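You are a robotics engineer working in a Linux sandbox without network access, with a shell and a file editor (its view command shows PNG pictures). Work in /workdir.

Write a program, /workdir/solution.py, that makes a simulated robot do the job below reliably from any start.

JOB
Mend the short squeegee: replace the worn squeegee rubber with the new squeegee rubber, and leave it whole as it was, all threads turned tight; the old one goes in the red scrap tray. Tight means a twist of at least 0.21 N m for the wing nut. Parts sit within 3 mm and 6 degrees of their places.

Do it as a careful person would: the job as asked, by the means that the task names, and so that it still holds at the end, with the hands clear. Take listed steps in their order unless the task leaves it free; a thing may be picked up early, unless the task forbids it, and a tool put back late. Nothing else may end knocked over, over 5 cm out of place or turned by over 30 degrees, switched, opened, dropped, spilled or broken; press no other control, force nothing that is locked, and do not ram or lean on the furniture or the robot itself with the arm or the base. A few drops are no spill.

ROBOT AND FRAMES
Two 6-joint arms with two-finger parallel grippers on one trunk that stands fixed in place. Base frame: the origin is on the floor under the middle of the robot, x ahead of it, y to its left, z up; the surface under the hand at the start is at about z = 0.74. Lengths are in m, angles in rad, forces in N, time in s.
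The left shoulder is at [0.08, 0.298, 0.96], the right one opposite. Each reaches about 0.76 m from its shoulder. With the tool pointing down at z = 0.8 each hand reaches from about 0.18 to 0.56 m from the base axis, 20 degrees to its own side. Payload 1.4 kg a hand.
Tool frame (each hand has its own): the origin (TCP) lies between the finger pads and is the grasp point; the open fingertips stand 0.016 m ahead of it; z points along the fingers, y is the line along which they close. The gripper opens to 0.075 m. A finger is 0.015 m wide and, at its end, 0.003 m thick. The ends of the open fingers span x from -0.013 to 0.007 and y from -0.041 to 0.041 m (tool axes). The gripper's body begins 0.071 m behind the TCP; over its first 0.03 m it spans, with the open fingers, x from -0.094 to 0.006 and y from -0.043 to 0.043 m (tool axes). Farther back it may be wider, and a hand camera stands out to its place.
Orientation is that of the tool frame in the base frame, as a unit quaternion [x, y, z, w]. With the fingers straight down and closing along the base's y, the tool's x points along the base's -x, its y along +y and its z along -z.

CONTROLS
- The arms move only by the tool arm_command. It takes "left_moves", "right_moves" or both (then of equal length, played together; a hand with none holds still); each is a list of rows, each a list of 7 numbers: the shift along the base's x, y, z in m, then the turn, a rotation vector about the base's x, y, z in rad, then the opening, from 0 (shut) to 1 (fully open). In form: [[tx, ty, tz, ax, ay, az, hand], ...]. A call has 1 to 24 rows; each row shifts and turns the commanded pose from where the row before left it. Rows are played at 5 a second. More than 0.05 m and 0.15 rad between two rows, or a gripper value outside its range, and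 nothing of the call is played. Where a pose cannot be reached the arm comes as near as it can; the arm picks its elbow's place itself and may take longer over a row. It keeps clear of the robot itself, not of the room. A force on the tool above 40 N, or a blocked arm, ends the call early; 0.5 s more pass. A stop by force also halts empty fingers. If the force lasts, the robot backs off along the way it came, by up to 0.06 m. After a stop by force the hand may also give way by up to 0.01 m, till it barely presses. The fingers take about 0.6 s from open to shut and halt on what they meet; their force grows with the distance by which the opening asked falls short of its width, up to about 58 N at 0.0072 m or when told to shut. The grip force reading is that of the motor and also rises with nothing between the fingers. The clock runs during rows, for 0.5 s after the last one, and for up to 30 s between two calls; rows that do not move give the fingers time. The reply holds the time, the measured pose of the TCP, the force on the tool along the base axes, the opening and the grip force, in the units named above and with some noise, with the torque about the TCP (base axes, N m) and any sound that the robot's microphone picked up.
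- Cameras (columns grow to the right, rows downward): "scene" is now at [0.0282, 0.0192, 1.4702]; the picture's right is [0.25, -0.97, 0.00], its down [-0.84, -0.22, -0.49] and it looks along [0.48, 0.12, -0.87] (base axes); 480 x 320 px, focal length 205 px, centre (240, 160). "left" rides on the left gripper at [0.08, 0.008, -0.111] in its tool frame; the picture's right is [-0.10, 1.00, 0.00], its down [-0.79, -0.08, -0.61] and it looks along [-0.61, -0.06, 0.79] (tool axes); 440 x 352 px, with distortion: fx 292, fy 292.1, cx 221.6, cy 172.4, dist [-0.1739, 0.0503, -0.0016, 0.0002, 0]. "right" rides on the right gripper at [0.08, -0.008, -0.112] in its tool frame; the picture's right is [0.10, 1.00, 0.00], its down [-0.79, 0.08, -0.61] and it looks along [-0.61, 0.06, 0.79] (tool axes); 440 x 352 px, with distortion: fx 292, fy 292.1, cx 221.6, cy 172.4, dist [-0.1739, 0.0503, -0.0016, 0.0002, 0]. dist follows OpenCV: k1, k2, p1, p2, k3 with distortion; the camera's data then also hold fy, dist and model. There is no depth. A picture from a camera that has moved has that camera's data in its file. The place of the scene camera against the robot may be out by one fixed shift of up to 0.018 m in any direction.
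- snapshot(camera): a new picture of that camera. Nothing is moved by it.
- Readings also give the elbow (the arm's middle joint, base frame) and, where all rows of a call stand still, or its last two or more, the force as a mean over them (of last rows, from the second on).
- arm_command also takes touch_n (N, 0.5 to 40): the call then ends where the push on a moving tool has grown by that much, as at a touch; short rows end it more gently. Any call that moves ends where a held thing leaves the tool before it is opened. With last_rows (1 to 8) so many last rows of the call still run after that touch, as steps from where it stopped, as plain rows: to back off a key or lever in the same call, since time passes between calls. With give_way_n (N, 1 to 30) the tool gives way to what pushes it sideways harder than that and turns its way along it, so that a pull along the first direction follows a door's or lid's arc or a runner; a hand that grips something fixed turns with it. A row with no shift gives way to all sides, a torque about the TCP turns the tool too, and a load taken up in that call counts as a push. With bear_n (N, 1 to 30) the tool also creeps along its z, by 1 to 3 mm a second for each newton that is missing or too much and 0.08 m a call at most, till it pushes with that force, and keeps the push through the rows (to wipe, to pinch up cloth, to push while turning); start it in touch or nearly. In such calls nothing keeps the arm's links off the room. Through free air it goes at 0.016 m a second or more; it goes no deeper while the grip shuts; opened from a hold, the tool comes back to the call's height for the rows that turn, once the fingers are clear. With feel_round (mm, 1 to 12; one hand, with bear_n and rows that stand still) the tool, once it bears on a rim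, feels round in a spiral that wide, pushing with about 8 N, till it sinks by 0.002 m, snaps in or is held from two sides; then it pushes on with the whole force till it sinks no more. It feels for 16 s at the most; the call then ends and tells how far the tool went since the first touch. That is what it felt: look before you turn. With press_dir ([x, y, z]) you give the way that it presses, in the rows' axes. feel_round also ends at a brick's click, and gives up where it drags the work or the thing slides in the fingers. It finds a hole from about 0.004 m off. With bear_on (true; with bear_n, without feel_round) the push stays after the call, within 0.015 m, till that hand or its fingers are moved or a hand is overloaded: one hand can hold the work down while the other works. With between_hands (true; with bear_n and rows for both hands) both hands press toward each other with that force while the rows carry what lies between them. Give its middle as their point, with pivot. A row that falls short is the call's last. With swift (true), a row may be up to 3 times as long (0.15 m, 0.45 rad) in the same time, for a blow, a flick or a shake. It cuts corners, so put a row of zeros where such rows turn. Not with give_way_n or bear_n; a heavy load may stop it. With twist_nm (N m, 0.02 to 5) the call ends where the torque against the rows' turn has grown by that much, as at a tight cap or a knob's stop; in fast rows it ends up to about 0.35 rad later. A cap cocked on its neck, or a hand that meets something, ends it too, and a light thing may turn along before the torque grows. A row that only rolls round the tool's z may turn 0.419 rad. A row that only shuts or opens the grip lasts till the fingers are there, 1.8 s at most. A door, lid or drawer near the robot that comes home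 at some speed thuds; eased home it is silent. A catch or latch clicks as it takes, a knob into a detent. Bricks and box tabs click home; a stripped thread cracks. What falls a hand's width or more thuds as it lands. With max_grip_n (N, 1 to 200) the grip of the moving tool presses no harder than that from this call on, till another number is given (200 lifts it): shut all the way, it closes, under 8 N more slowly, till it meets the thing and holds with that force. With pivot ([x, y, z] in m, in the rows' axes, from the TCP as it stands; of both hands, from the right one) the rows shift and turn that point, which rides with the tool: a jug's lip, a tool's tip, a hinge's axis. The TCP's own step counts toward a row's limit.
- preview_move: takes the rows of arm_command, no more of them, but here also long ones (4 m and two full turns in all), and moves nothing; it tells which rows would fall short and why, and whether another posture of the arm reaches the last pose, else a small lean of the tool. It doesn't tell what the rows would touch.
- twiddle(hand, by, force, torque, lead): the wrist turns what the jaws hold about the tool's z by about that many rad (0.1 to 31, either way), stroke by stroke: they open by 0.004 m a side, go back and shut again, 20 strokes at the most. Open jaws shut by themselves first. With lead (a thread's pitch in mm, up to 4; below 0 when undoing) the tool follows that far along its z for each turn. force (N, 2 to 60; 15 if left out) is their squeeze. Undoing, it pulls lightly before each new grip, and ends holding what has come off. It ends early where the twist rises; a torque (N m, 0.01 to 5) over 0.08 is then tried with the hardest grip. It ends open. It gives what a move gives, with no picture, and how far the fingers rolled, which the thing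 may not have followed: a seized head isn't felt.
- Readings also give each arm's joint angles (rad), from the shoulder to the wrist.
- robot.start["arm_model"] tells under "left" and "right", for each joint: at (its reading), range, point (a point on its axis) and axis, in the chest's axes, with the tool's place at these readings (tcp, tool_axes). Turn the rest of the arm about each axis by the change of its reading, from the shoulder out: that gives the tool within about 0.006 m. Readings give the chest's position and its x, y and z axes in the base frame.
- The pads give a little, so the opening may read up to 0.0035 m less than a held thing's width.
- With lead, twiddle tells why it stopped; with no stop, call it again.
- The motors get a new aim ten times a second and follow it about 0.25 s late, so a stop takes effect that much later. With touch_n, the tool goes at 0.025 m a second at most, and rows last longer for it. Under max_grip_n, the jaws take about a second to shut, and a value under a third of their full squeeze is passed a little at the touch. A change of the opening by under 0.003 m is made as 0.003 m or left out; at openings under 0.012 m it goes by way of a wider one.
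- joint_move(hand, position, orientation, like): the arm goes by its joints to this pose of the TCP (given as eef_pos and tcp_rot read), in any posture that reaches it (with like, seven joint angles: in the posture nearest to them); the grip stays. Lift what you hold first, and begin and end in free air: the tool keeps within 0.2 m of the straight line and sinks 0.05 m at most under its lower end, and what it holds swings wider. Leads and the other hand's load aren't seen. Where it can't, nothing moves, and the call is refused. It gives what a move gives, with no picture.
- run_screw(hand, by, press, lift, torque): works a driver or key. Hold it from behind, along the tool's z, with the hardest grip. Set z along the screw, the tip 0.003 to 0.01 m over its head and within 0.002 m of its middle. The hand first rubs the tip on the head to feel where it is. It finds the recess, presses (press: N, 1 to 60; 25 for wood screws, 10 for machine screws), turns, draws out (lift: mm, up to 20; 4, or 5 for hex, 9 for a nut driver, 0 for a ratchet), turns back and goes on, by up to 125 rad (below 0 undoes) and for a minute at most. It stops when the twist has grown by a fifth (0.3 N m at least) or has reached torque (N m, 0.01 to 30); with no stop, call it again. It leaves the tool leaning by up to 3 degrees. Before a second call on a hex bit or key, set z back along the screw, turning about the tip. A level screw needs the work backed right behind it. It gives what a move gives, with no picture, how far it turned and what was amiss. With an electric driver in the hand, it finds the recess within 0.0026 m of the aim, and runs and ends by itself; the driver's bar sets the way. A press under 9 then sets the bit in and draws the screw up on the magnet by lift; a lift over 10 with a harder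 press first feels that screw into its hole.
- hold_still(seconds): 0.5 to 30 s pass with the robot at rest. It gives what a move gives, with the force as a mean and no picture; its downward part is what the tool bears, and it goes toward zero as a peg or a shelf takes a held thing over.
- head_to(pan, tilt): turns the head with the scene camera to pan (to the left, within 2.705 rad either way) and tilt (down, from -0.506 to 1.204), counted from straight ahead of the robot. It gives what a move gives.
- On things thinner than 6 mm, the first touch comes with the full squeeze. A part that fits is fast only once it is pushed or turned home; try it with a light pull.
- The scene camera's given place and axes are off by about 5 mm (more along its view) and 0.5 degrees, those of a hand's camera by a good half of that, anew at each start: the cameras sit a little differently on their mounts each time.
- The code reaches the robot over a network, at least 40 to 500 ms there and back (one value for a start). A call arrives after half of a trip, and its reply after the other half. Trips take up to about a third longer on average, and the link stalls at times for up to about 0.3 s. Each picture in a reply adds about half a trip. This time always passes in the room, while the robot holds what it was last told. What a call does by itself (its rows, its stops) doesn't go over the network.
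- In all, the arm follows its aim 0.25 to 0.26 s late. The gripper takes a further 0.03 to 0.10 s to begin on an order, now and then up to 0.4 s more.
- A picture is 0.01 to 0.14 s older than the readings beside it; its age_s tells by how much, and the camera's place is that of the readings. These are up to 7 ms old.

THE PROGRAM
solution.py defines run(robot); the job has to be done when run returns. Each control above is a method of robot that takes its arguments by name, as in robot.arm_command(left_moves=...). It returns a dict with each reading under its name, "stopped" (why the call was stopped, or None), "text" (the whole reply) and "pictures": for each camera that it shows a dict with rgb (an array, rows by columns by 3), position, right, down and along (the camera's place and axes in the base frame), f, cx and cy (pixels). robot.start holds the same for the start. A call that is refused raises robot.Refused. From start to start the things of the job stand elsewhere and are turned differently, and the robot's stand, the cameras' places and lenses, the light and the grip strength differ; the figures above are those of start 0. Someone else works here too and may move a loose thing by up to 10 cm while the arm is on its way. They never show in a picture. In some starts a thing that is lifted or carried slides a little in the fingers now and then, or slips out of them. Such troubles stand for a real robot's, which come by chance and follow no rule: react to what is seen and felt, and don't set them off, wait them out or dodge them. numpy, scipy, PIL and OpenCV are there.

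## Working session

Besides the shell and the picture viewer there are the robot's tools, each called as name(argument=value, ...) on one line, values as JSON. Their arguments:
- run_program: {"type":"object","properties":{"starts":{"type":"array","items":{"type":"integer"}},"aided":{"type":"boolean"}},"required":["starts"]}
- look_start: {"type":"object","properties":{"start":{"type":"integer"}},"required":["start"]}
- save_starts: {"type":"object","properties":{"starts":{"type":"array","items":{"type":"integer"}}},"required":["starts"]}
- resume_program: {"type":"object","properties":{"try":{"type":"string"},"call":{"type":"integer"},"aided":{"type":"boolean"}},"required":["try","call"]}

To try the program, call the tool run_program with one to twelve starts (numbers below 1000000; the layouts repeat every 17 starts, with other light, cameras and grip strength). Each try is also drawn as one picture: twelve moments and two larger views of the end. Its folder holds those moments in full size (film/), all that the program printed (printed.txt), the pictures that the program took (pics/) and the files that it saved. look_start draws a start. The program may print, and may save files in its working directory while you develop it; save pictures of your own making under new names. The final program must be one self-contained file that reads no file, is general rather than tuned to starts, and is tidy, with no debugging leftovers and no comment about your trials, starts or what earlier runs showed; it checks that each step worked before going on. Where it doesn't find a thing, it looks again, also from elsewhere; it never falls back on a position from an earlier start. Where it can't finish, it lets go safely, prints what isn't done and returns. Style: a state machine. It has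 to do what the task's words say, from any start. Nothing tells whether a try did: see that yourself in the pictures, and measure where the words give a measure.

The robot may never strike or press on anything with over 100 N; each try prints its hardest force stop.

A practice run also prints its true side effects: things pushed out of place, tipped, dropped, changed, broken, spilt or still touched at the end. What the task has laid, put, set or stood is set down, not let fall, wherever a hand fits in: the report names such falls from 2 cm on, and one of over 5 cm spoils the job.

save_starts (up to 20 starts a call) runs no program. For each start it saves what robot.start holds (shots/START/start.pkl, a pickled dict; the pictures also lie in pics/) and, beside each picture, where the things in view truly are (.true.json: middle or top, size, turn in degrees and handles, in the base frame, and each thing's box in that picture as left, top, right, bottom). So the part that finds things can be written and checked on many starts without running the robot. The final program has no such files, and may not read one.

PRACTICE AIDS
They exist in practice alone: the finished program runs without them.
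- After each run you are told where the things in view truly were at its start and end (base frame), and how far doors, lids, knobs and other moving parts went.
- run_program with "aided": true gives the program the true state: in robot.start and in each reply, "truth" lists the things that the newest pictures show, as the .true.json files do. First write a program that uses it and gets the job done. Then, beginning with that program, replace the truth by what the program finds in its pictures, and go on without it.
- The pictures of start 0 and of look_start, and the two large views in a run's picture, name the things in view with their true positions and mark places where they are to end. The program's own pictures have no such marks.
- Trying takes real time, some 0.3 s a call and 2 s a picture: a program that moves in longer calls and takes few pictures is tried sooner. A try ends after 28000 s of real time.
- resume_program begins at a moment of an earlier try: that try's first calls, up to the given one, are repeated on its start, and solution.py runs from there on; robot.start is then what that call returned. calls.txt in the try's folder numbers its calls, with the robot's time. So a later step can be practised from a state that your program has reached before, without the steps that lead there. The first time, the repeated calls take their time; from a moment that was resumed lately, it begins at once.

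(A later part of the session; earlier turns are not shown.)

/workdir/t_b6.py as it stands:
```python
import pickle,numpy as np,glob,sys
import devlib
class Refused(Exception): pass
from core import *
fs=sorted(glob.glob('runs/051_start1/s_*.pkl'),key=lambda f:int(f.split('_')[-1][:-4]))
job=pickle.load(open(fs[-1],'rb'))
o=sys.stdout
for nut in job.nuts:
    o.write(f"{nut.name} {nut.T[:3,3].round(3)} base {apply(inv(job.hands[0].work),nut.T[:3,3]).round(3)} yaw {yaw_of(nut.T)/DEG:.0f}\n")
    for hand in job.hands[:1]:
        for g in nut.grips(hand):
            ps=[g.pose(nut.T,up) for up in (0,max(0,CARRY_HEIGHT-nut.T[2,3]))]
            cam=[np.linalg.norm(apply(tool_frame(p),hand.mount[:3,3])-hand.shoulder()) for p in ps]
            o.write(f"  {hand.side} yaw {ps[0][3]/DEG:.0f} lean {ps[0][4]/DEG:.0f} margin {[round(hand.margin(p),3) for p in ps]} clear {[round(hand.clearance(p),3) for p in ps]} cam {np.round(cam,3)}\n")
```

```bash
cd /workdir && cat src/e_cell.py; sed -n 1,70p src/a_base.py
```

```text
# ---------------------------------------------------------------- the workplace

class Cell:
    """The two hands, the board's map, and looking."""
    # The left hand's poses for mapping the board: x, y, z and yaw in degrees. The right hand's are mirrored.
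    SURVEY = [(-0.07, 0.03, 0.15, 0), (-0.07, 0.1, 0.14, -40), (-0.03, 0.06, 0.11, -90), (-0.05, 0.2, 0.12, -80),
              (-0.07, 0.24, 0.13, 0), (-0.01, 0.14, 0.08, 30), (-0.085, 0.08, 0.07, 0), (-0.085, 0.0, 0.07, -90)]

    def __init__(self, robot):
        self.robot = robot
        self.hands = [Hand(robot, "left"), Hand(robot, "right")]
        self.board = Board()

    def other(self, hand):
        return self.hands[hand is self.hands[0]]

    def park(self, hand):
        """Takes a hand up and aside."""
        p = apply(twist(hand.errors[9:15]) @ hand.work, (0.24, 0.36 * hand.sign, BOARD_TOP + 0.19))
        self.rise(hand, 0.065)
        hand.unread = np.zeros(6)
        hand.move((*p, yaw_of(hand.work), 0), trim=np.zeros(6), pace=0.045, spin=0.2)
        hand.parked = True

    def find_squeegee_from_afar(self):
        """Sets the work frame roughly, from the head's camera."""
        for head in (None, (0.0, 1.0), (0.35, 0.95), (-0.35, 0.95), (0.0, 0.7)):
            if head:
                for hand in self.hands:
                    if not hand.parked:
                        self.park(hand)
                self.robot.head_to(pan=head[0], tilt=head[1])
            view = View(self.robot.snapshot(camera="scene")["pictures"]["scene"])
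            view.T = frame((0, 0, -BOARD_TOP)) @ view.read
            ground = np.stack(np.meshgrid(np.linspace(0.2, 0.65, 40), np.linspace(-0.4, 0.4, 60), 0), -1).reshape(-1, 3)
            uv = view.pixels(ground)
            ground, (u, v) = ground[view.inside(uv)], uv[view.inside(uv)].round().astype(int).T
            bright = view.lightness[v, u] > np.percentile(view.lightness[v, u], 60) - 0.3
            warm = view.warmth[v, u] > np.percentile(view.warmth[v, u][bright], 10) + 0.2
            if (bright & warm).sum() < 50:
                continue
            view.tone = view.tone_at(ground[bright & warm])
            T, fit = find_pattern([view], BAR_TOP, (0.42, 0.0), 0.35, np.arange(-45, 46, 3) * DEG, SQUEEGEE_PATTERN, 0.003)
            if fit > 0.45:
                for hand in self.hands:
                    hand.work = inv(frame((0, 0, BOARD_TOP - BAR_TOP)) @ T)
                    hand.take_pose()
                return
        raise Trouble("the squeegee was not found")

    def rebase(self, origin, scale=1.0):
        self.board.rebase(origin, scale)
        for hand in self.hands:
            hand.work = inv(origin) @ hand.work
            hand.learn(3)
            hand.take_pose()

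    def centre_on_bar(self):
        """Ties the work frame and its scale to the clamp bar as it lies on the studs."""
        rough, _ = find_pattern(self.board.views, BAR_TOP, (0, 0), 0.04, np.arange(-8, 8.1) * DEG, SQUEEGEE_PATTERN, 0.001)
        rough[2, 3] = 0

        def place(x):
            return rough @ flat_frame(x[0], x[1], 0, x[2]) @ np.diag([1 + x[3]] * 3 + [1]) @ frame((0, 0, BAR_TOP - BAR_HALF[2]))

        shots = [(v, darkness(v), box_shape(v, BAR_HALF), v.hidden) for v in self.board.views
                 if v.inside(v.pixels([(0, -0.03, BAR_TOP), (0, 0.03, BAR_TOP)])).any()]
        x, share = fit_outline(shots, place, (0.004, 0.004, 0.03, 0.03), (8, 6, 4, 2, 2))
        if share < 0.4:
            raise Trouble("the clamp bar was not made out")
        self.rebase(rough @ flat_frame(x[0], x[1], 0, x[2]), 1 + x[3])

    def finger_mask(self, hand, view):
        T, mask = hand.tool_in(view), np.zeros((view.h, view.w), np.uint8)
        for s in (-1, 1):
            for (z0, back0, thick0), (z1, back1, thick1) in (((0.001, -0.007, 0.004), (-0.02, -0.025, 0.008)),
                                                             ((-0.02, -0.025, 0.008), (-0.07, -0.07, 0.03))):
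                P = [(x, s * (hand.width / 2 + y), z) for z, back, thick in ((z0, back0, thick0), (z1, back1, thick1))
                     for x in (back, 0.007) for y in (-0.0005, thick)]
                cv2.fillConvexPoly(mask, cv2.convexHull(view.pixels(apply(T, P)).round().astype(np.int32)), 1)
        mask[int(view.pixels(apply(T, (0.007, 0, -0.075)))[1]):] = 1
        return cv2.dilate(mask, disk(2))

    def within_reach(self, hand, pose):
        """The pose, moved off the trunk or toward the shoulder as far as needed."""
        pose = np.array(pose, float)
        for _ in range(20):
            if hand.clearance(pose) < 0.015:
                pose[0] += 0.01
            elif hand.margin(pose) < 0.05:
                pose[:2] += 0.015 * unit((hand.shoulder() - pose[:3])[:2])
            else:
                break
        return pose

    def survey(self):
        """Maps the board with both hands' cameras, and learns the arms' errors on the way."""
        front = np.stack(np.meshgrid(np.linspace(-0.14, -0.05, 20), np.linspace(-0.3, 0.3, 60), 0), -1).reshape(-1, 3)
        first = max(self.hands, key=lambda h: h.margin((-0.06, 0, 0.15, 0, 0)))
        for hand in (first, self.other(first)):
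            s, hand.parked = hand.sign, False
            for x, y, z, yaw in self.SURVEY:
                hand.move(self.within_reach(hand, (x, s * y, z, s * yaw * DEG, 0)), rest=1)
                view = hand.picture()
                if hand.tone is None:
                    view.tone = hand.tone = view.tone_at(front)
                view.hidden = self.finger_mask(hand, view)
                if not self.board.views:
                    T, fit = find_pattern([view], BAR_TOP, (0, 0), 0.07, np.arange(-12, 12.1, 1) * DEG, SQUEEGEE_PATTERN, 0.001)
                    if fit < 0.3:
                        continue
                    view.T = inv(frame((0, 0, -BAR_TOP)) @ T) @ view.T
                    view.mark_wood(0.006)
                elif not self.board.locate(view, 0.06 if len(hand.sights) < 3 else 0.025):
                    continue
                self.board.views.append(view)
                hand.sights.append((view, hand.q))
                self.board.adjust(3 if len(self.board.views) < 5 else 0)
                if len(self.board.views) == 3:
                    self.centre_on_bar()
                hand.learn(3)
            if len(hand.sights) < 5 or not hand.calibrate_camera([view for view, _ in hand.sights]):
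                raise Trouble(f"the {hand.side} hand could not find its bearings")
            hand.learn(3)
            if hand is first:
                self.park(hand)
        self.board.adjust(4)
        self.centre_on_bar()

    def look(self, hand):
        """A picture. It is sure where the board told its camera's pose; else that rests on the readings."""
        view = hand.picture()
        guess = view.T
        for reach in (0.008, 0.02):
            view.T = guess
            if self.board.locate(view, reach) and np.linalg.norm(gap(view.T, guess) * np.repeat([1, 0.2], 3)) < 0.015:
                view.sure = True
                break
        else:
            view.T = guess
        view.hidden = self.finger_mask(hand, view)
        view.tool = hand.tool_in(view)
        hand.unread = gap(view.tool, hand.believed())
        return view

    def check(self, hand, why):
        """Raises Trouble where a move ended early or the load has left the fingers."""
        part = hand.load
        if part and why:
            hand.jaws(0)
        if part and hand.width < 0.002:
            hand.load = None
            part.T = flat_frame(*(hand.where() @ part.held)[:2, 3], 0, yaw_of(hand.where() @ part.held))
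            part.lost = True
            raise Trouble(f"the {part.name} slipped out of the fingers")
        if why:
            raise (OutOfReach if why == "out of reach" else Trouble)(f"the {hand.side} arm was stopped: {why}")

    def rise(self, hand, height):
        """Goes straight up to at least that height; a load goes in short steps, so that it draws off the studs freely."""
        if not hand.load and hand.pose[2] < height - 0.002:
            self.check(hand, hand.move(np.r_[hand.pose[:2], height, hand.pose[3:]], trim=hand.trim / 2, pace=0.008))
        for _ in range(12):
            if hand.where()[2, 3] > height - (0.003 if hand.load else 0.01):
                break
            self.check(hand, hand.correct(hand.shifted(z=np.clip(height - hand.pose[2], 0, 0.007)), (0.8, 0.8, 0.5)))

    def travel(self, hand, pose, opening=None):
        """Goes up, across and down to pose, with the other hand out of the way."""
        other = self.other(hand)
        if not other.parked:
            self.park(other)
        hand.parked = False
        height = CARRY_HEIGHT + GRIP_HEIGHT if hand.load else 0.065
        self.rise(hand, height)
        hand.opening = hand.opening if opening is None else opening
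        hand.unread = np.zeros(6)
        above = np.r_[pose[:2], max(height, pose[2]), pose[3:]]
        trim = np.r_[0, 0, np.clip(hand.trim[2] / 2, 0, 0.004), 0, 0, 0]
        pace, spin = (0.015, 0.14) if hand.load else (0.03, 0.25)
        self.check(hand, hand.move(above, trim=trim, pace=pace, spin=spin, rest=1))
        if pose[2] < height - 1e-6:
            self.check(hand, hand.move(pose, pace=0.006, rest=1))

    def lower(self, hand, pose):
        """Goes down to pose in short steps, or until something bears the hand. Returns how far above pose it is."""
        for _ in range(int((hand.pose[2] - pose[2]) / 0.003) + 4):
            arrived = hand.pose[2] < pose[2] + 1e-6
            step = np.r_[pose[:2], max(pose[2], hand.pose[2] - 0.003), pose[3:]]
            self.check(hand, hand.correct(step, (0.4, 0.4, 0.6 * arrived)))
            lag = -hand.miss()[2]
            if hand.bears() and lag > 0.003 or lag > 0.008 or step[2] == pose[2] and (lag < 0.002 or hand.bears()):
                break
        return hand.where()[2, 3] - pose[2]


"""Mends the short squeegee.

The wing nuts and the clamp bar come off and are set aside, the worn rubber goes into the scrap tray, the new one
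goes onto the studs, and bar and nuts go back on; the nuts are turned until they hold the twist.

The arms' readings are too rough for this, so the grain of the work board is mapped first. Every later picture
from a hand's camera is placed on that map, which tells where the fingers and the parts truly are.
"""
from collections import Counter
from contextlib import suppress

import cv2
import numpy as np
from scipy.spatial.transform import Rotation

DEG = np.pi / 180

# The work frame has its origin on the board between the two studs, x toward the handle, y along the bar, z up.
# BOARD_TOP is its height in the base frame; the other places are given in it. Lengths are in m.
BOARD_TOP = 0.749
BOARD_FRONT, BOARD_BACK, BOARD_END = -0.165, 0.105, 0.36
BENCH_TOP = -0.009
INNER_ROW, OUTER_ROW = -0.08, -0.13

# The parts' shapes; *_HALF are half sizes.
HOLDER_BOX = (np.array([-0.036, -0.092, 0.0]), np.array([0.068, 0.092, 0.036]))
PLATE_TOP, HANDLE_X = 0.006, 0.047
STUD_Y, STUD_TOP = 0.045, 0.036
RUBBER_HALF, RUBBER_HOLE_X = np.array([0.0225, 0.08, 0.0045]), 0.0115
RUBBER_TOP = PLATE_TOP + 2 * RUBBER_HALF[2]
BAR_HALF = np.array([0.011, 0.08, 0.004])
BAR_TOP = RUBBER_TOP + 2 * BAR_HALF[2]
TRAY_HALF, TRAY_FLOOR = np.array([0.045, 0.1, 0.012]), 0.004
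HUB_TOP, WING_PEAK, WING_END = 0.009, (0.0112, 0.0187), (0.0152, 0.0177)

# The threads. TIGHT (N m) leaves a margin over the 0.21 asked for, since the wrist's friction blurs the reading.
PITCH, THREAD_START = 0.001, 0.029
THREAD_CLEARED = THREAD_START + 0.0012
TIGHT = 0.42
NUT_STIFFNESS, WRIST_STIFFNESS = 0.65, 9.7

# The hands. TIP is how far the fingertips stand ahead of the TCP; forces are in N.
TIP = 0.016
FULL_OPEN, SWING_OPEN = 0.075, 0.043
LIGHT_GRIP, FULL_GRIP, HARD_PUSH = 22, 200, 12
LEAN = 10 * DEG
GRIP_HEIGHT, CARRY_HEIGHT, BEAR_DOWN = 0.003, 0.047, 0.008
TRIM_LIMIT = np.repeat([0.012, 0.08], 3)

# A gripper keeps off the trunk while these balls (tool x, tool z from the fingertips, radius) stay clear of the
# corner TRUNK_EDGE (base x and z). Nuts are not set down nearer to the robot than NEAREST_PLACE (base x).
GRIPPER_BALLS = np.array([(0.137, -0.16, 0.031), (-0.039, -0.116, 0.139), (-0.011, -0.037, 0.105)])
TRUNK_EDGE, NEAREST_PLACE, SHOULDER_ROOM = (0.1, 0.857), 0.26, 0.115


class Trouble(Exception):
    """A step did not work."""


class OutOfReach(Trouble):
    """An arm fell short of a pose."""


# ---------------------------------------------------------------- geometry

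def turn(w):
    return cv2.Rodrigues(np.asarray(w, float))[0]


def turn_of(R):
```

```bash
cd /workdir && sed -n 230,620p src/g_job.py
```

```text
        raise Trouble("the studs were not made out")

    def enter_studs(self, hand, end):
        """Brings the holes of the load onto the tops of the studs; where it lands on them, it tries again a little aside."""
        part = hand.load
        for feeler in self.FEELERS:
            goal = self.holder.stud(end) @ frame((*feeler, 0))
            self.rise(hand, CARRY_HEIGHT + GRIP_HEIGHT)
            self.check(hand, hand.move(self.pose_for(hand, goal, STUD_TOP + 0.016), pace=0.004))
            self.check(hand, hand.move(self.pose_for(hand, goal, STUD_TOP + 0.011), pace=0.004, rest=2))
            for z in (0.008, 0.0045, 0.0015, -0.003):
                if not part.follow(self.look(hand)) and z > 0.004 or not hand.spans(part):
                    return False
                if hand.force[2] > HARD_PUSH:
                    break
                self.check(hand, hand.correct(self.pose_for(hand, goal, STUD_TOP + z), (0.8, 0.8, 0.8)))
            if self.lower(hand, self.pose_for(hand, goal, STUD_TOP - 0.005)) < 0.003:
                hand.pose[:2] -= feeler
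                return True
        return False

    def slide_home(self, hand, end, seat):
        """Lowers the load down the studs; while it catches on their collars, it is eased up and lowered a little aside.

        Returns how far above its seat it stays."""
        part = hand.load
        for k in range(8):
            aside = 0.0005 * np.sqrt(k) * np.array([np.cos(2.4 * k), np.sin(2.4 * k), 0])
            goal = self.holder.stud(end) @ flat_frame(*aside, 0.5 * DEG * np.sin(k))
            pose = self.pose_for(hand, goal, seat - 0.0015)
            if k:
                self.keep_place(hand)
                self.check(hand, hand.move(hand.shifted(z=0.005), rest=1))
                self.check(hand, hand.correct(np.r_[pose[:2], hand.pose[2], pose[3:]], (0.8, 0.8, 0)))
            self.lower(hand, pose)
            part.follow(self.look(hand))
            short = apply(part.T, part.holes)[:, 2].max() - seat
            if short < 0.004:
                break
        return short

    def put_on_studs(self, part, end, seat):
        """Lowers a part over the stud at that end, or over both for 0, until it rests at the height seat."""
        if not self.holding(part):
            grip = self.plan(part, part.T, self.holder.stud(end, seat))
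            self.measure_studs(grip.hand if grip else min(self.hands, key=lambda h: h.parked), end, min(seat, BAR_TOP))
        hand = self.pick(part, self.holder.stud(end, seat))
        if not end:
            self.travel(hand, self.pose_for(hand, self.holder.stud(0) @ frame((-0.04, 0, 0)), CARRY_HEIGHT))
            part.follow(self.look(hand))
        self.travel(hand, self.pose_for(hand, self.holder.stud(end), CARRY_HEIGHT))
        if not self.enter_studs(hand, end):
            self.set_aside(part)
            raise Trouble(f"the {part.name} did not go onto the studs and was set down")
        if self.slide_home(hand, end, seat) > 0.012:
            raise Trouble(f"the {part.name} sticks on the studs")
        self.let_go(hand)
        part.T = flat_frame(*self.holder.stud(end)[:2, 3], seat, yaw_of(part.T))
        return hand

    def press_down(self, hand, part, seat):
        """Presses a slab that hangs on the studs down with the fingertips, nearer to the stud at which it is higher."""
        heights, lookout = apply(part.T, part.holes)[:, 2], np.r_[hand.pose[:2], STUD_TOP, hand.pose[3:]]
        point = apply(self.holder.T, (0.002, np.clip(5 * (heights[1] - heights[0]), -0.015, 0.015), heights.max() + part.height))
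        self.travel(hand, np.r_[point + (0, 0, 0.015), hand.pose[3:]], 0.004)
        self.look(hand)
        self.check(hand, hand.correct(np.r_[point + (0, 0, 0.006), hand.pose[3:]]))
        self.lower(hand, np.r_[point[:2], seat + part.height - 0.002, hand.pose[3:]])
        self.travel(hand, lookout, part.opening)

    # -- turning nuts

    def turning_hand(self, nut):
        def ease(hand):
            p = self.holder.stud(nut.end, THREAD_START)[:3, 3]
            margins = [hand.margin(np.r_[p, hand.bearing(p) + a, LEAN]) for a in (-np.pi / 2, 0, np.pi / 2)]
            return min(0.14, *margins) - 0.015 * hand.parked

        return max(self.hands, key=ease)

    def nut_pose(self, hand, nut, angle, above=0.0):
        """The hand's pose at the nut on its stud, turned by angle from the middle of the wrist's range."""
        x, y, z = nut.T[:3, 3]
        return np.array([x, y, max(z + 0.004, BAR_TOP + 0.0055) + above, hand.bearing(nut.T[:3, 3]) + angle, LEAN])

    def gauge(self, hand, nut):
        """Measures how high a nut sits on its stud and how its wings stand, from two sides.

        Returns the wrist's own friction in turning clockwise from the one to the other."""
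        self.travel_short(hand, self.nut_pose(hand, nut, np.pi / 3, 0.018))
        views, drag = [self.look(hand)], []
        for angle in (0, -np.pi / 6, -np.pi / 3):
            self.check(hand, hand.move(self.nut_pose(hand, nut, angle, 0.018), rest=2))
            drag.append(hand.twisting())
        views.append(self.look(hand))
        T = flat_frame(*self.holder.stud(nut.end)[:2, 3], (BAR_TOP + THREAD_START) / 2, yaw_of(nut.T))
        T, fit = nut.match(views, T, 0.003, np.pi / 2, 0.004)
        if fit < 0.22:
            raise Trouble("the wing nut was not seen on its stud")
        nut.T = T
        nut.wound = T[2, 3] if T[2, 3] < THREAD_START - 0.0007 else max(nut.wound, min(T[2, 3], THREAD_START))
        return np.mean(drag)

    def travel_short(self, hand, pose):
        """Goes to a pose above a nut, directly where the hand is at that nut already."""
        if hand.parked or np.linalg.norm(hand.pose[:2] - pose[:2]) > 0.012:
            return self.travel(hand, pose, SWING_OPEN)
        self.ease_open(hand, SWING_OPEN)
        self.check(hand, hand.move(np.r_[pose[:3], hand.pose[3:]], pace=0.006))
        self.check(hand, hand.move(pose, spin=0.3, rest=1))

    def ease_open(self, hand, opening):
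        """Takes the push and most of the twist off whatever the fingers grip, and opens them."""
        self.keep_place(hand)
        self.check(hand, hand.move(hand.shifted(z=-0.001, yaw=0.6 * gap(hand.read, hand.aim)[5])))
        self.check(hand, hand.jaws(opening, max_grip_n=FULL_GRIP))

    def strokes(self, hand, nut, sense, count):
        """Grips a nut by its hub count times over, and yields each time the angle by which the wrist can turn it.

        The sense is 1 for undoing and -1 for doing up. The hand bears down, and grips hard only where the nut may be
        tight, so that the squeegee stays flat in its cleats."""
        begin = np.clip(wrap(sense * (yaw_of(nut.T) - hand.bearing(nut.T[:3, 3])) + 0.2, np.pi) - 0.2, -np.pi / 2, np.pi / 2)
        self.check(hand, hand.move(self.nut_pose(hand, nut, sense * begin, 0.018), spin=0.3))
        self.check(hand, hand.move(self.nut_pose(hand, nut, sense * begin, 0.008), pace=0.004, rest=1))
        self.look(hand)
        self.check(hand, hand.correct(self.nut_pose(hand, nut, sense * begin)))
        trim = hand.trim
        for k in range(count):
            pose = self.nut_pose(hand, nut, sense * begin)
            if k:
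                self.ease_open(hand, SWING_OPEN)
                above = self.nut_pose(hand, nut, sense * begin, 0.005 - trim[2])
                way = np.r_[above[:3], hand.pose[3:]], above, pose
                self.check(hand, hand.move(*way, trim=trim, pace=0.004, spin=0.35, rest=2))
            self.settle(hand, pose)
            trim = hand.trim
            self.check(hand, hand.jaws(0, max_grip_n=FULL_GRIP if nut.T[2, 3] < BAR_TOP + PITCH else LIGHT_GRIP))
            if not hand.spans(nut):
                raise Trouble("the grip missed the hub of the wing nut")
            self.keep_place(hand)
            self.check(hand, hand.move(hand.shifted(z=-BEAR_DOWN)))
            yield np.pi / 2 - begin
            begin = -np.pi / 2

    def settle(self, hand, pose):
        """Corrects the hand's place until it is close enough to pose for a grip."""
        for k in range(9):
            off = abs(hand.miss()[:3]) / (0.0018, 0.0018, 0.0013)
            if off.max() < 1 + k / 10:
                return
            if off.max() > 7:
                break
            self.check(hand, hand.correct(pose, np.array([0.7, 0.7, 0.8]) / (1 + k / 6)))
        raise Trouble("the hand did not come to rest at the wing nut")

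    def swing(self, hand, nut, angle, **options):
        """Turns the gripped nut about its stud, and follows its thread. Returns why it ended early, or None."""
        arm, climb, start = hand.where()[:3, 3] - nut.T[:3, 3], angle * PITCH / (2 * np.pi), hand.pose
        poses = [start + np.r_[(turn((0, 0, s * angle)) - np.eye(3)) @ arm + (0, 0, s * climb), s * angle, 0]
                 for s in np.linspace(0, 1, int(abs(angle) / 0.7) + 2)[1:]]
        why = hand.move(*poses, **options)
        nut.wound = (nut.wound if angle > 0 else nut.T[2, 3]) + (hand.pose[3] - start[3]) * PITCH / (2 * np.pi)
        nut.T = flat_frame(*nut.T[:2, 3], np.clip(nut.wound, BAR_TOP, THREAD_START), hand.pose[3])
        return why

    def undo(self, hand, nut, height):
        """Undoes a nut by half turns until it is wound up to that height."""
        nut.snug = False
        for angle in self.strokes(hand, nut, 1, 20):
            self.check(hand, self.swing(hand, nut, angle, spin=0.33, rest=1))
            if nut.wound > height:
                break

    def run_down(self, hand, nut, count):
        """Does a nut up briskly by half turns. Tells whether it ran freely."""
        return not any(self.swing(hand, nut, -angle, spin=0.3, rest=1, twist_nm=TIGHT * 0.8)
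                       for angle in self.strokes(hand, nut, -1, count))

    def tighten(self, hand, nut, drag):
        """Does a nut up in steps that grow shorter as the twist rises. Tells whether it became tight.

        A nut that keeps turning under load is left for a fresh grip, which tells its twist more truly."""
        spare, loaded = TIGHT / 4, 0.0
        for left in self.strokes(hand, nut, -1, 5):
            while left > 1e-6:
                step = min(left, 5 * DEG if nut.snug else np.clip(0.9 * spare / NUT_STIFFNESS + 2 * DEG, 4 * DEG, 35 * DEG))
                self.check(hand, self.swing(hand, nut, -step, rest=2))
                torque = hand.twisting() - drag
                left, spare = left - step, min(TIGHT - torque, spare + 0.12)
                loaded = loaded + step if torque > TIGHT / 3 else 0.0
                if spare < 0 or loaded > 70 * DEG:
                    print(f"the wing nut holds a twist of {torque:.2f} N m")
                    nut.snug = True
                    return spare < 0
        return False

    def make_tight(self, nut):
        """Turns a nut on its stud until it is down and holds the twist."""
        hand = self.turning_hand(nut)
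        drag = self.gauge(hand, nut)
        for _ in range(7):
            free = 0 if nut.snug else int((nut.T[2, 3] - BAR_TOP - 0.0007) / PITCH * 2)
            stiff = not self.run_down(hand, nut, free) if free > 1 else self.tighten(hand, nut, drag)
            drag = self.gauge(hand, nut)
            down = nut.T[2, 3] < BAR_TOP + 0.0012
            nut.snug = nut.snug and down
            if stiff and not down:
                self.undo(hand, nut, nut.wound + 2 * PITCH)
                raise Trouble("the wing nut binds before it is down")
            if stiff and free <= 1:
                return
        raise Trouble("the wing nut does not become tight")


# ---------------------------------------------------------------- the job

class Job(Handling):
    """The state machine. Each state does one step, checks it, and names the next state."""
    STEPS = {"survey_bench": "find the squeegee and the parts", "unscrew_nut": "unscrew the wing nuts",
             "remove_nut": "take the wing nuts off", "remove_bar": "take the clamp bar off",
             "scrap_old": "put the worn rubber in the scrap tray", "fit_new": "fit the new rubber",
             "fit_bar": "put the clamp bar back", "fit_nut": "put the wing nuts back",
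             "tighten_nut": "tighten the wing nuts", "try_nuts": "check that both wing nuts are tight",
             "inspect": "check the mended squeegee"}
    TRIES = 8

    def __init__(self, robot):
        super().__init__(robot)
        self.state, self.nut = "survey_bench", self.nuts[0]
        self.mended = False
        self.tries = Counter()
        # A picture that cannot be evaluated fails its step like any other trouble.
        self.setbacks = (Trouble, robot.Refused, ValueError, IndexError, cv2.error)

    def run(self):
        while self.state in self.STEPS and self.tries[self.state, self.nut.end] < self.TRIES:
            self.step()
        self.finish()

    def step(self):
        self.tries[self.state, self.nut.end] += 1
        print(f"step: {self.STEPS[self.state]}")
        try:
            self.state = getattr(self, self.state)()
        except self.setbacks as trouble:
            print(f"failed: {trouble}")
            for hand in self.hands:
                self.attempt(self.free_hand, hand)

    def attempt(self, action, hand):
        try:
            action(hand)
        except self.setbacks as trouble:
            print(f"the {hand.side} hand: {trouble}")

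    def free_hand(self, hand):
        """Frees a hand that has no load from whatever it grips, and takes it up."""
        if not hand.load and hand.opening < 0.01:
            self.ease_open(hand, min(FULL_OPEN, max(hand.width + 0.012, 0.03)))
        self.rise(hand, CARRY_HEIGHT + GRIP_HEIGHT)

    def unload_here(self, hand):
        """Lowers the load until it rests on whatever is under it, and lets go."""
        self.lower(hand, np.r_[hand.pose[:2], BENCH_TOP, hand.pose[3:]])
        self.let_go(hand)

    def finish(self):
        """Leaves the hands empty and clear, and tells how far the job has got."""
        for hand in self.hands:
            for unload in (lambda h: self.set_aside(h.load), self.unload_here):
                if hand.load:
                    self.attempt(unload, hand)
            if not hand.parked:
                self.attempt(self.park, hand)
        if self.state == "done":
            print("done: the new rubber is clamped, both wing nuts are tight, and the worn rubber is in the scrap tray")
        else:
            print("not done: " + "; ".join(self.STEPS[name] for name in self.steps_left()))

    def steps_left(self):
        names = list(self.STEPS)
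        if self.mended:
            return list(dict.fromkeys([self.state, "inspect"]))
        other_nut_waits = (self.state, self.nut) in (("remove_nut", self.nuts[0]), ("tighten_nut", self.nuts[1]))
        return names[names.index(self.state) - other_nut_waits:]

    # -- states

    def survey_bench(self):
        for hand in self.hands:
            hand.forget()
            if self.board.views and not hand.parked:
                self.park(hand)
        self.board = Board()
        self.find_squeegee_from_afar()
        self.survey()
        for part in (self.new, self.tray):
            part.lost = True
            if not part.spot(self.board.views, 0.36):
                self.find(part)
        return "unscrew_nut"

    def unscrew_nut(self):
        nut = self.nut
        hand = self.turning_hand(nut)
        for _ in range(5):
            self.gauge(hand, nut)
            if nut.wound > THREAD_CLEARED:
                return "remove_nut"
            self.undo(hand, nut, THREAD_CLEARED)
        raise Trouble("the wing nut does not come free")

    def remove_nut(self):
        self.set_aside(self.nut)
        if self.nut is self.nuts[0]:
            self.nut = self.nuts[1]
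            return "unscrew_nut"
        return "remove_bar"

    def remove_bar(self):
        self.set_aside(self.bar)
        return "scrap_old"

    def place_in_tray(self):
        T = self.tray.T @ frame((-self.old.middle[0, 3], 0, TRAY_FLOOR))
        return min((T, self.old.turned(T)), key=lambda F: abs(wrap(yaw_of(F) - yaw_of(self.old.T))))

    def scrap_old(self):
        hand = self.pick(self.old, self.place_in_tray())
        for _ in range(4):
            before, views = self.tray.T, []
            for shift in ((-0.07, 0.04, 0), (0, 0, 0)):
                self.travel(hand, self.within_reach(hand, self.pose_for(hand, frame(shift) @ self.place_in_tray(), CARRY_HEIGHT)))
                views.append(self.look_past_load(hand))
            if not self.tray.spot(views):
                self.find(self.tray, hand)
            elif apart(self.tray.T, before) < 0.01:
                break
        else:
            raise Trouble("the scrap tray was not made out")
        if hand.margin(self.pose_for(hand, self.place_in_tray())) < 0:
            self.set_aside(self.old)
            raise Trouble("the scrap tray is out of reach with this grip")
        self.set_down(hand, self.place_in_tray())
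        if not self.tray.holds(self.old):
            raise Trouble("the worn rubber does not lie in the scrap tray")
        return "inspect" if self.mended else "fit_new"

    def fit_slab(self, part, seat):
        """Puts a slab on its seat. A rubber overhangs the holder, and may tip a little until the bar lies on it."""
        hand = self.put_on_studs(part, 0, seat)
        for _ in range(6):
            seen = part.spot([self.look(hand)], 0.03)
            off = gap(part.T, self.holder.stud(0, seat))
            if not seen or abs(off[:2]).max() > 0.005:
                break
            if (abs(off[2:5]) < (0.004, 3 * DEG, 9 * DEG)).all():
                return
            self.press_down(hand, part, seat)
        raise Trouble(f"the {part.name} does not lie on its seat")

    def fit_new(self):
        self.fit_slab(self.new, PLATE_TOP)
        return "fit_bar"

    def fit_bar(self):
        self.fit_slab(self.bar, RUBBER_TOP)
        self.nut = self.nuts[1]
        return "fit_nut"

    def fit_nut(self):
        self.put_on_studs(self.nut, self.nut.end, THREAD_START)
        return "tighten_nut"

    def tighten_nut(self):
        self.make_tight(self.nut)
        if self.nut is self.nuts[1]:
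            self.nut = self.nuts[0]
            return "fit_nut"
        return "try_nuts"

    def try_nuts(self):
        for nut in self.nuts[::-1]:
            self.make_tight(nut)
        return "inspect"

    def inspect(self):
        self.mended = True
        for part in (self.bar, self.tray, self.old):
            self.find(part)
```

```bash
cd /workdir && sed -i 's/(0.1, 0.857), 0.26, 0.115/(0.1, 0.857), 0.26, 0.105/' src/a_base.py && ./build.sh && python t_b6.py | head -9 && cat solution.py; sed -n 620,660p src/g_job.py
```

```text
wing nut [-0.15  0.2   0.  ] base [0.2  0.26 0.75] yaw 152
  left yaw 152 lean 10 margin [np.float64(-0.963), np.float64(-0.962)] clear [np.float64(-0.058), np.float64(-0.038)] cam [0.26 0.25]
  left yaw 152 lean 16 margin [np.float64(-1.002), np.float64(-1.001)] clear [np.float64(-0.047), np.float64(-0.028)] cam [0.27 0.26]
  left yaw 152 lean 0 margin [np.float64(-0.878), np.float64(-0.876)] clear [np.float64(-0.077), np.float64(-0.055)] cam [0.23 0.22]
  left yaw 152 lean -10 margin [np.float64(-0.746), np.float64(-0.745)] clear [np.float64(-0.096), np.float64(-0.073)] cam [0.21 0.2 ]
  left yaw -28 lean 10 margin [np.float64(-0.033), np.float64(-0.059)] clear [np.float64(-0.026), np.float64(-0.035)] cam [0.11 0.07]
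  left yaw -28 lean 16 margin [np.float64(-0.066), np.float64(-0.05)] clear [np.float64(-0.037), np.float64(-0.032)] cam [0.12 0.07]
  left yaw -28 lean 0 margin [np.float64(0.02), np.float64(-0.044)] clear [np.float64(-0.008), np.float64(-0.03)] cam [0.1  0.07]
  left yaw -28 lean -10 margin [np.float64(0.062), np.float64(0.005)] clear [np.float64(0.006), np.float64(-0.013)] cam [0.11 0.09]
import sys; sys.path.insert(0,'/workdir')
from devlib import *
def run(robot): drive(robot,'/workdir/runs/050_start1/s_675.pkl',until='tighten_nut')
            self.find(part)
        if apart(self.bar.T, self.holder.stud(0, RUBBER_TOP)) > 0.008:
            raise Trouble("the squeegee is not where it was")
        return "done" if self.tray.holds(self.old) else "scrap_old"


def run(robot):
    Job(robot).run()
```

resume_program(try="050_start1", call=675, aided=true)

```text
start 1: the program ran to its end; ended at 1129 s after 53 calls; force stops 0; side effects: none; picture: runs/052_start1/film.png
truly, at the start (base frame, m): new squeegee rubber middle [0.369, 0.295, 0.761], turned -90.0 degrees; clamp bar middle [0.355, 0.06, 0.768], turned -90.0 degrees; wing nut middle [0.355, 0.105, 0.781], turned -90.0 degrees; wing nut middle [0.355, 0.015, 0.781], turned -90.0 degrees; worn squeegee rubber middle [0.343, 0.06, 0.759], turned -90.0 degrees; red scrap tray top [0.375, -0.18, 0.753], turned -90.0 degrees; squeegee work board middle [0.325, 0.06, 0.748], turned -90.0 degrees; squeegee holder middle [0.379, 0.06, 0.767], turned -90.0 degrees; red scrap tray middle [0.375, -0.18, 0.761], turned -90.0 degrees; squeegee leaflet middle [0.632, 0.076, 0.873], turned -97.0 degrees
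truly, at the end (base frame, m): new squeegee rubber middle [0.345, 0.059, 0.759], turned -90.0 degrees; clamp bar middle [0.356, 0.06, 0.768], turned -90.0 degrees; wing nut middle [0.356, 0.015, 0.781], turned 118.0 degrees; wing nut middle [0.356, 0.105, 0.787], turned -34.0 degrees; worn squeegee rubber middle [0.374, -0.184, 0.757], turned -89.0 degrees; red scrap tray top [0.376, -0.18, 0.753], turned -90.0 degrees; squeegee holder middle [0.38, 0.06, 0.767], turned -90.0 degrees; squeegee work board middle [0.325, 0.06, 0.748], turned -90.0 degrees; squeegee leaflet middle [0.632, 0.076, 0.873], turned -97.0 degrees; red scrap tray middle [0.376, -0.18, 0.761], turned -90.0 degrees
tighten_nut {}
```

```bash
cd /workdir && cp core.py solution.py && cp core.py my/sol_v2.py && rm -rf src_v2 && cp -r src src_v2 && python -m pyflakes solution.py 2>&1 | head; python -c "import ast;ast.parse(open('solution.py').read())"; grep -n "open(\|pickle\|truth" solution.py | head
```

```text
python3.13: No module named pyflakes
1709:        self.ease_open(hand, SWING_OPEN)
1713:    def ease_open(self, hand, opening):
1733:                self.ease_open(hand, SWING_OPEN)
1861:            self.ease_open(hand, min(FULL_OPEN, max(hand.width + 0.012, 0.03)))
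```

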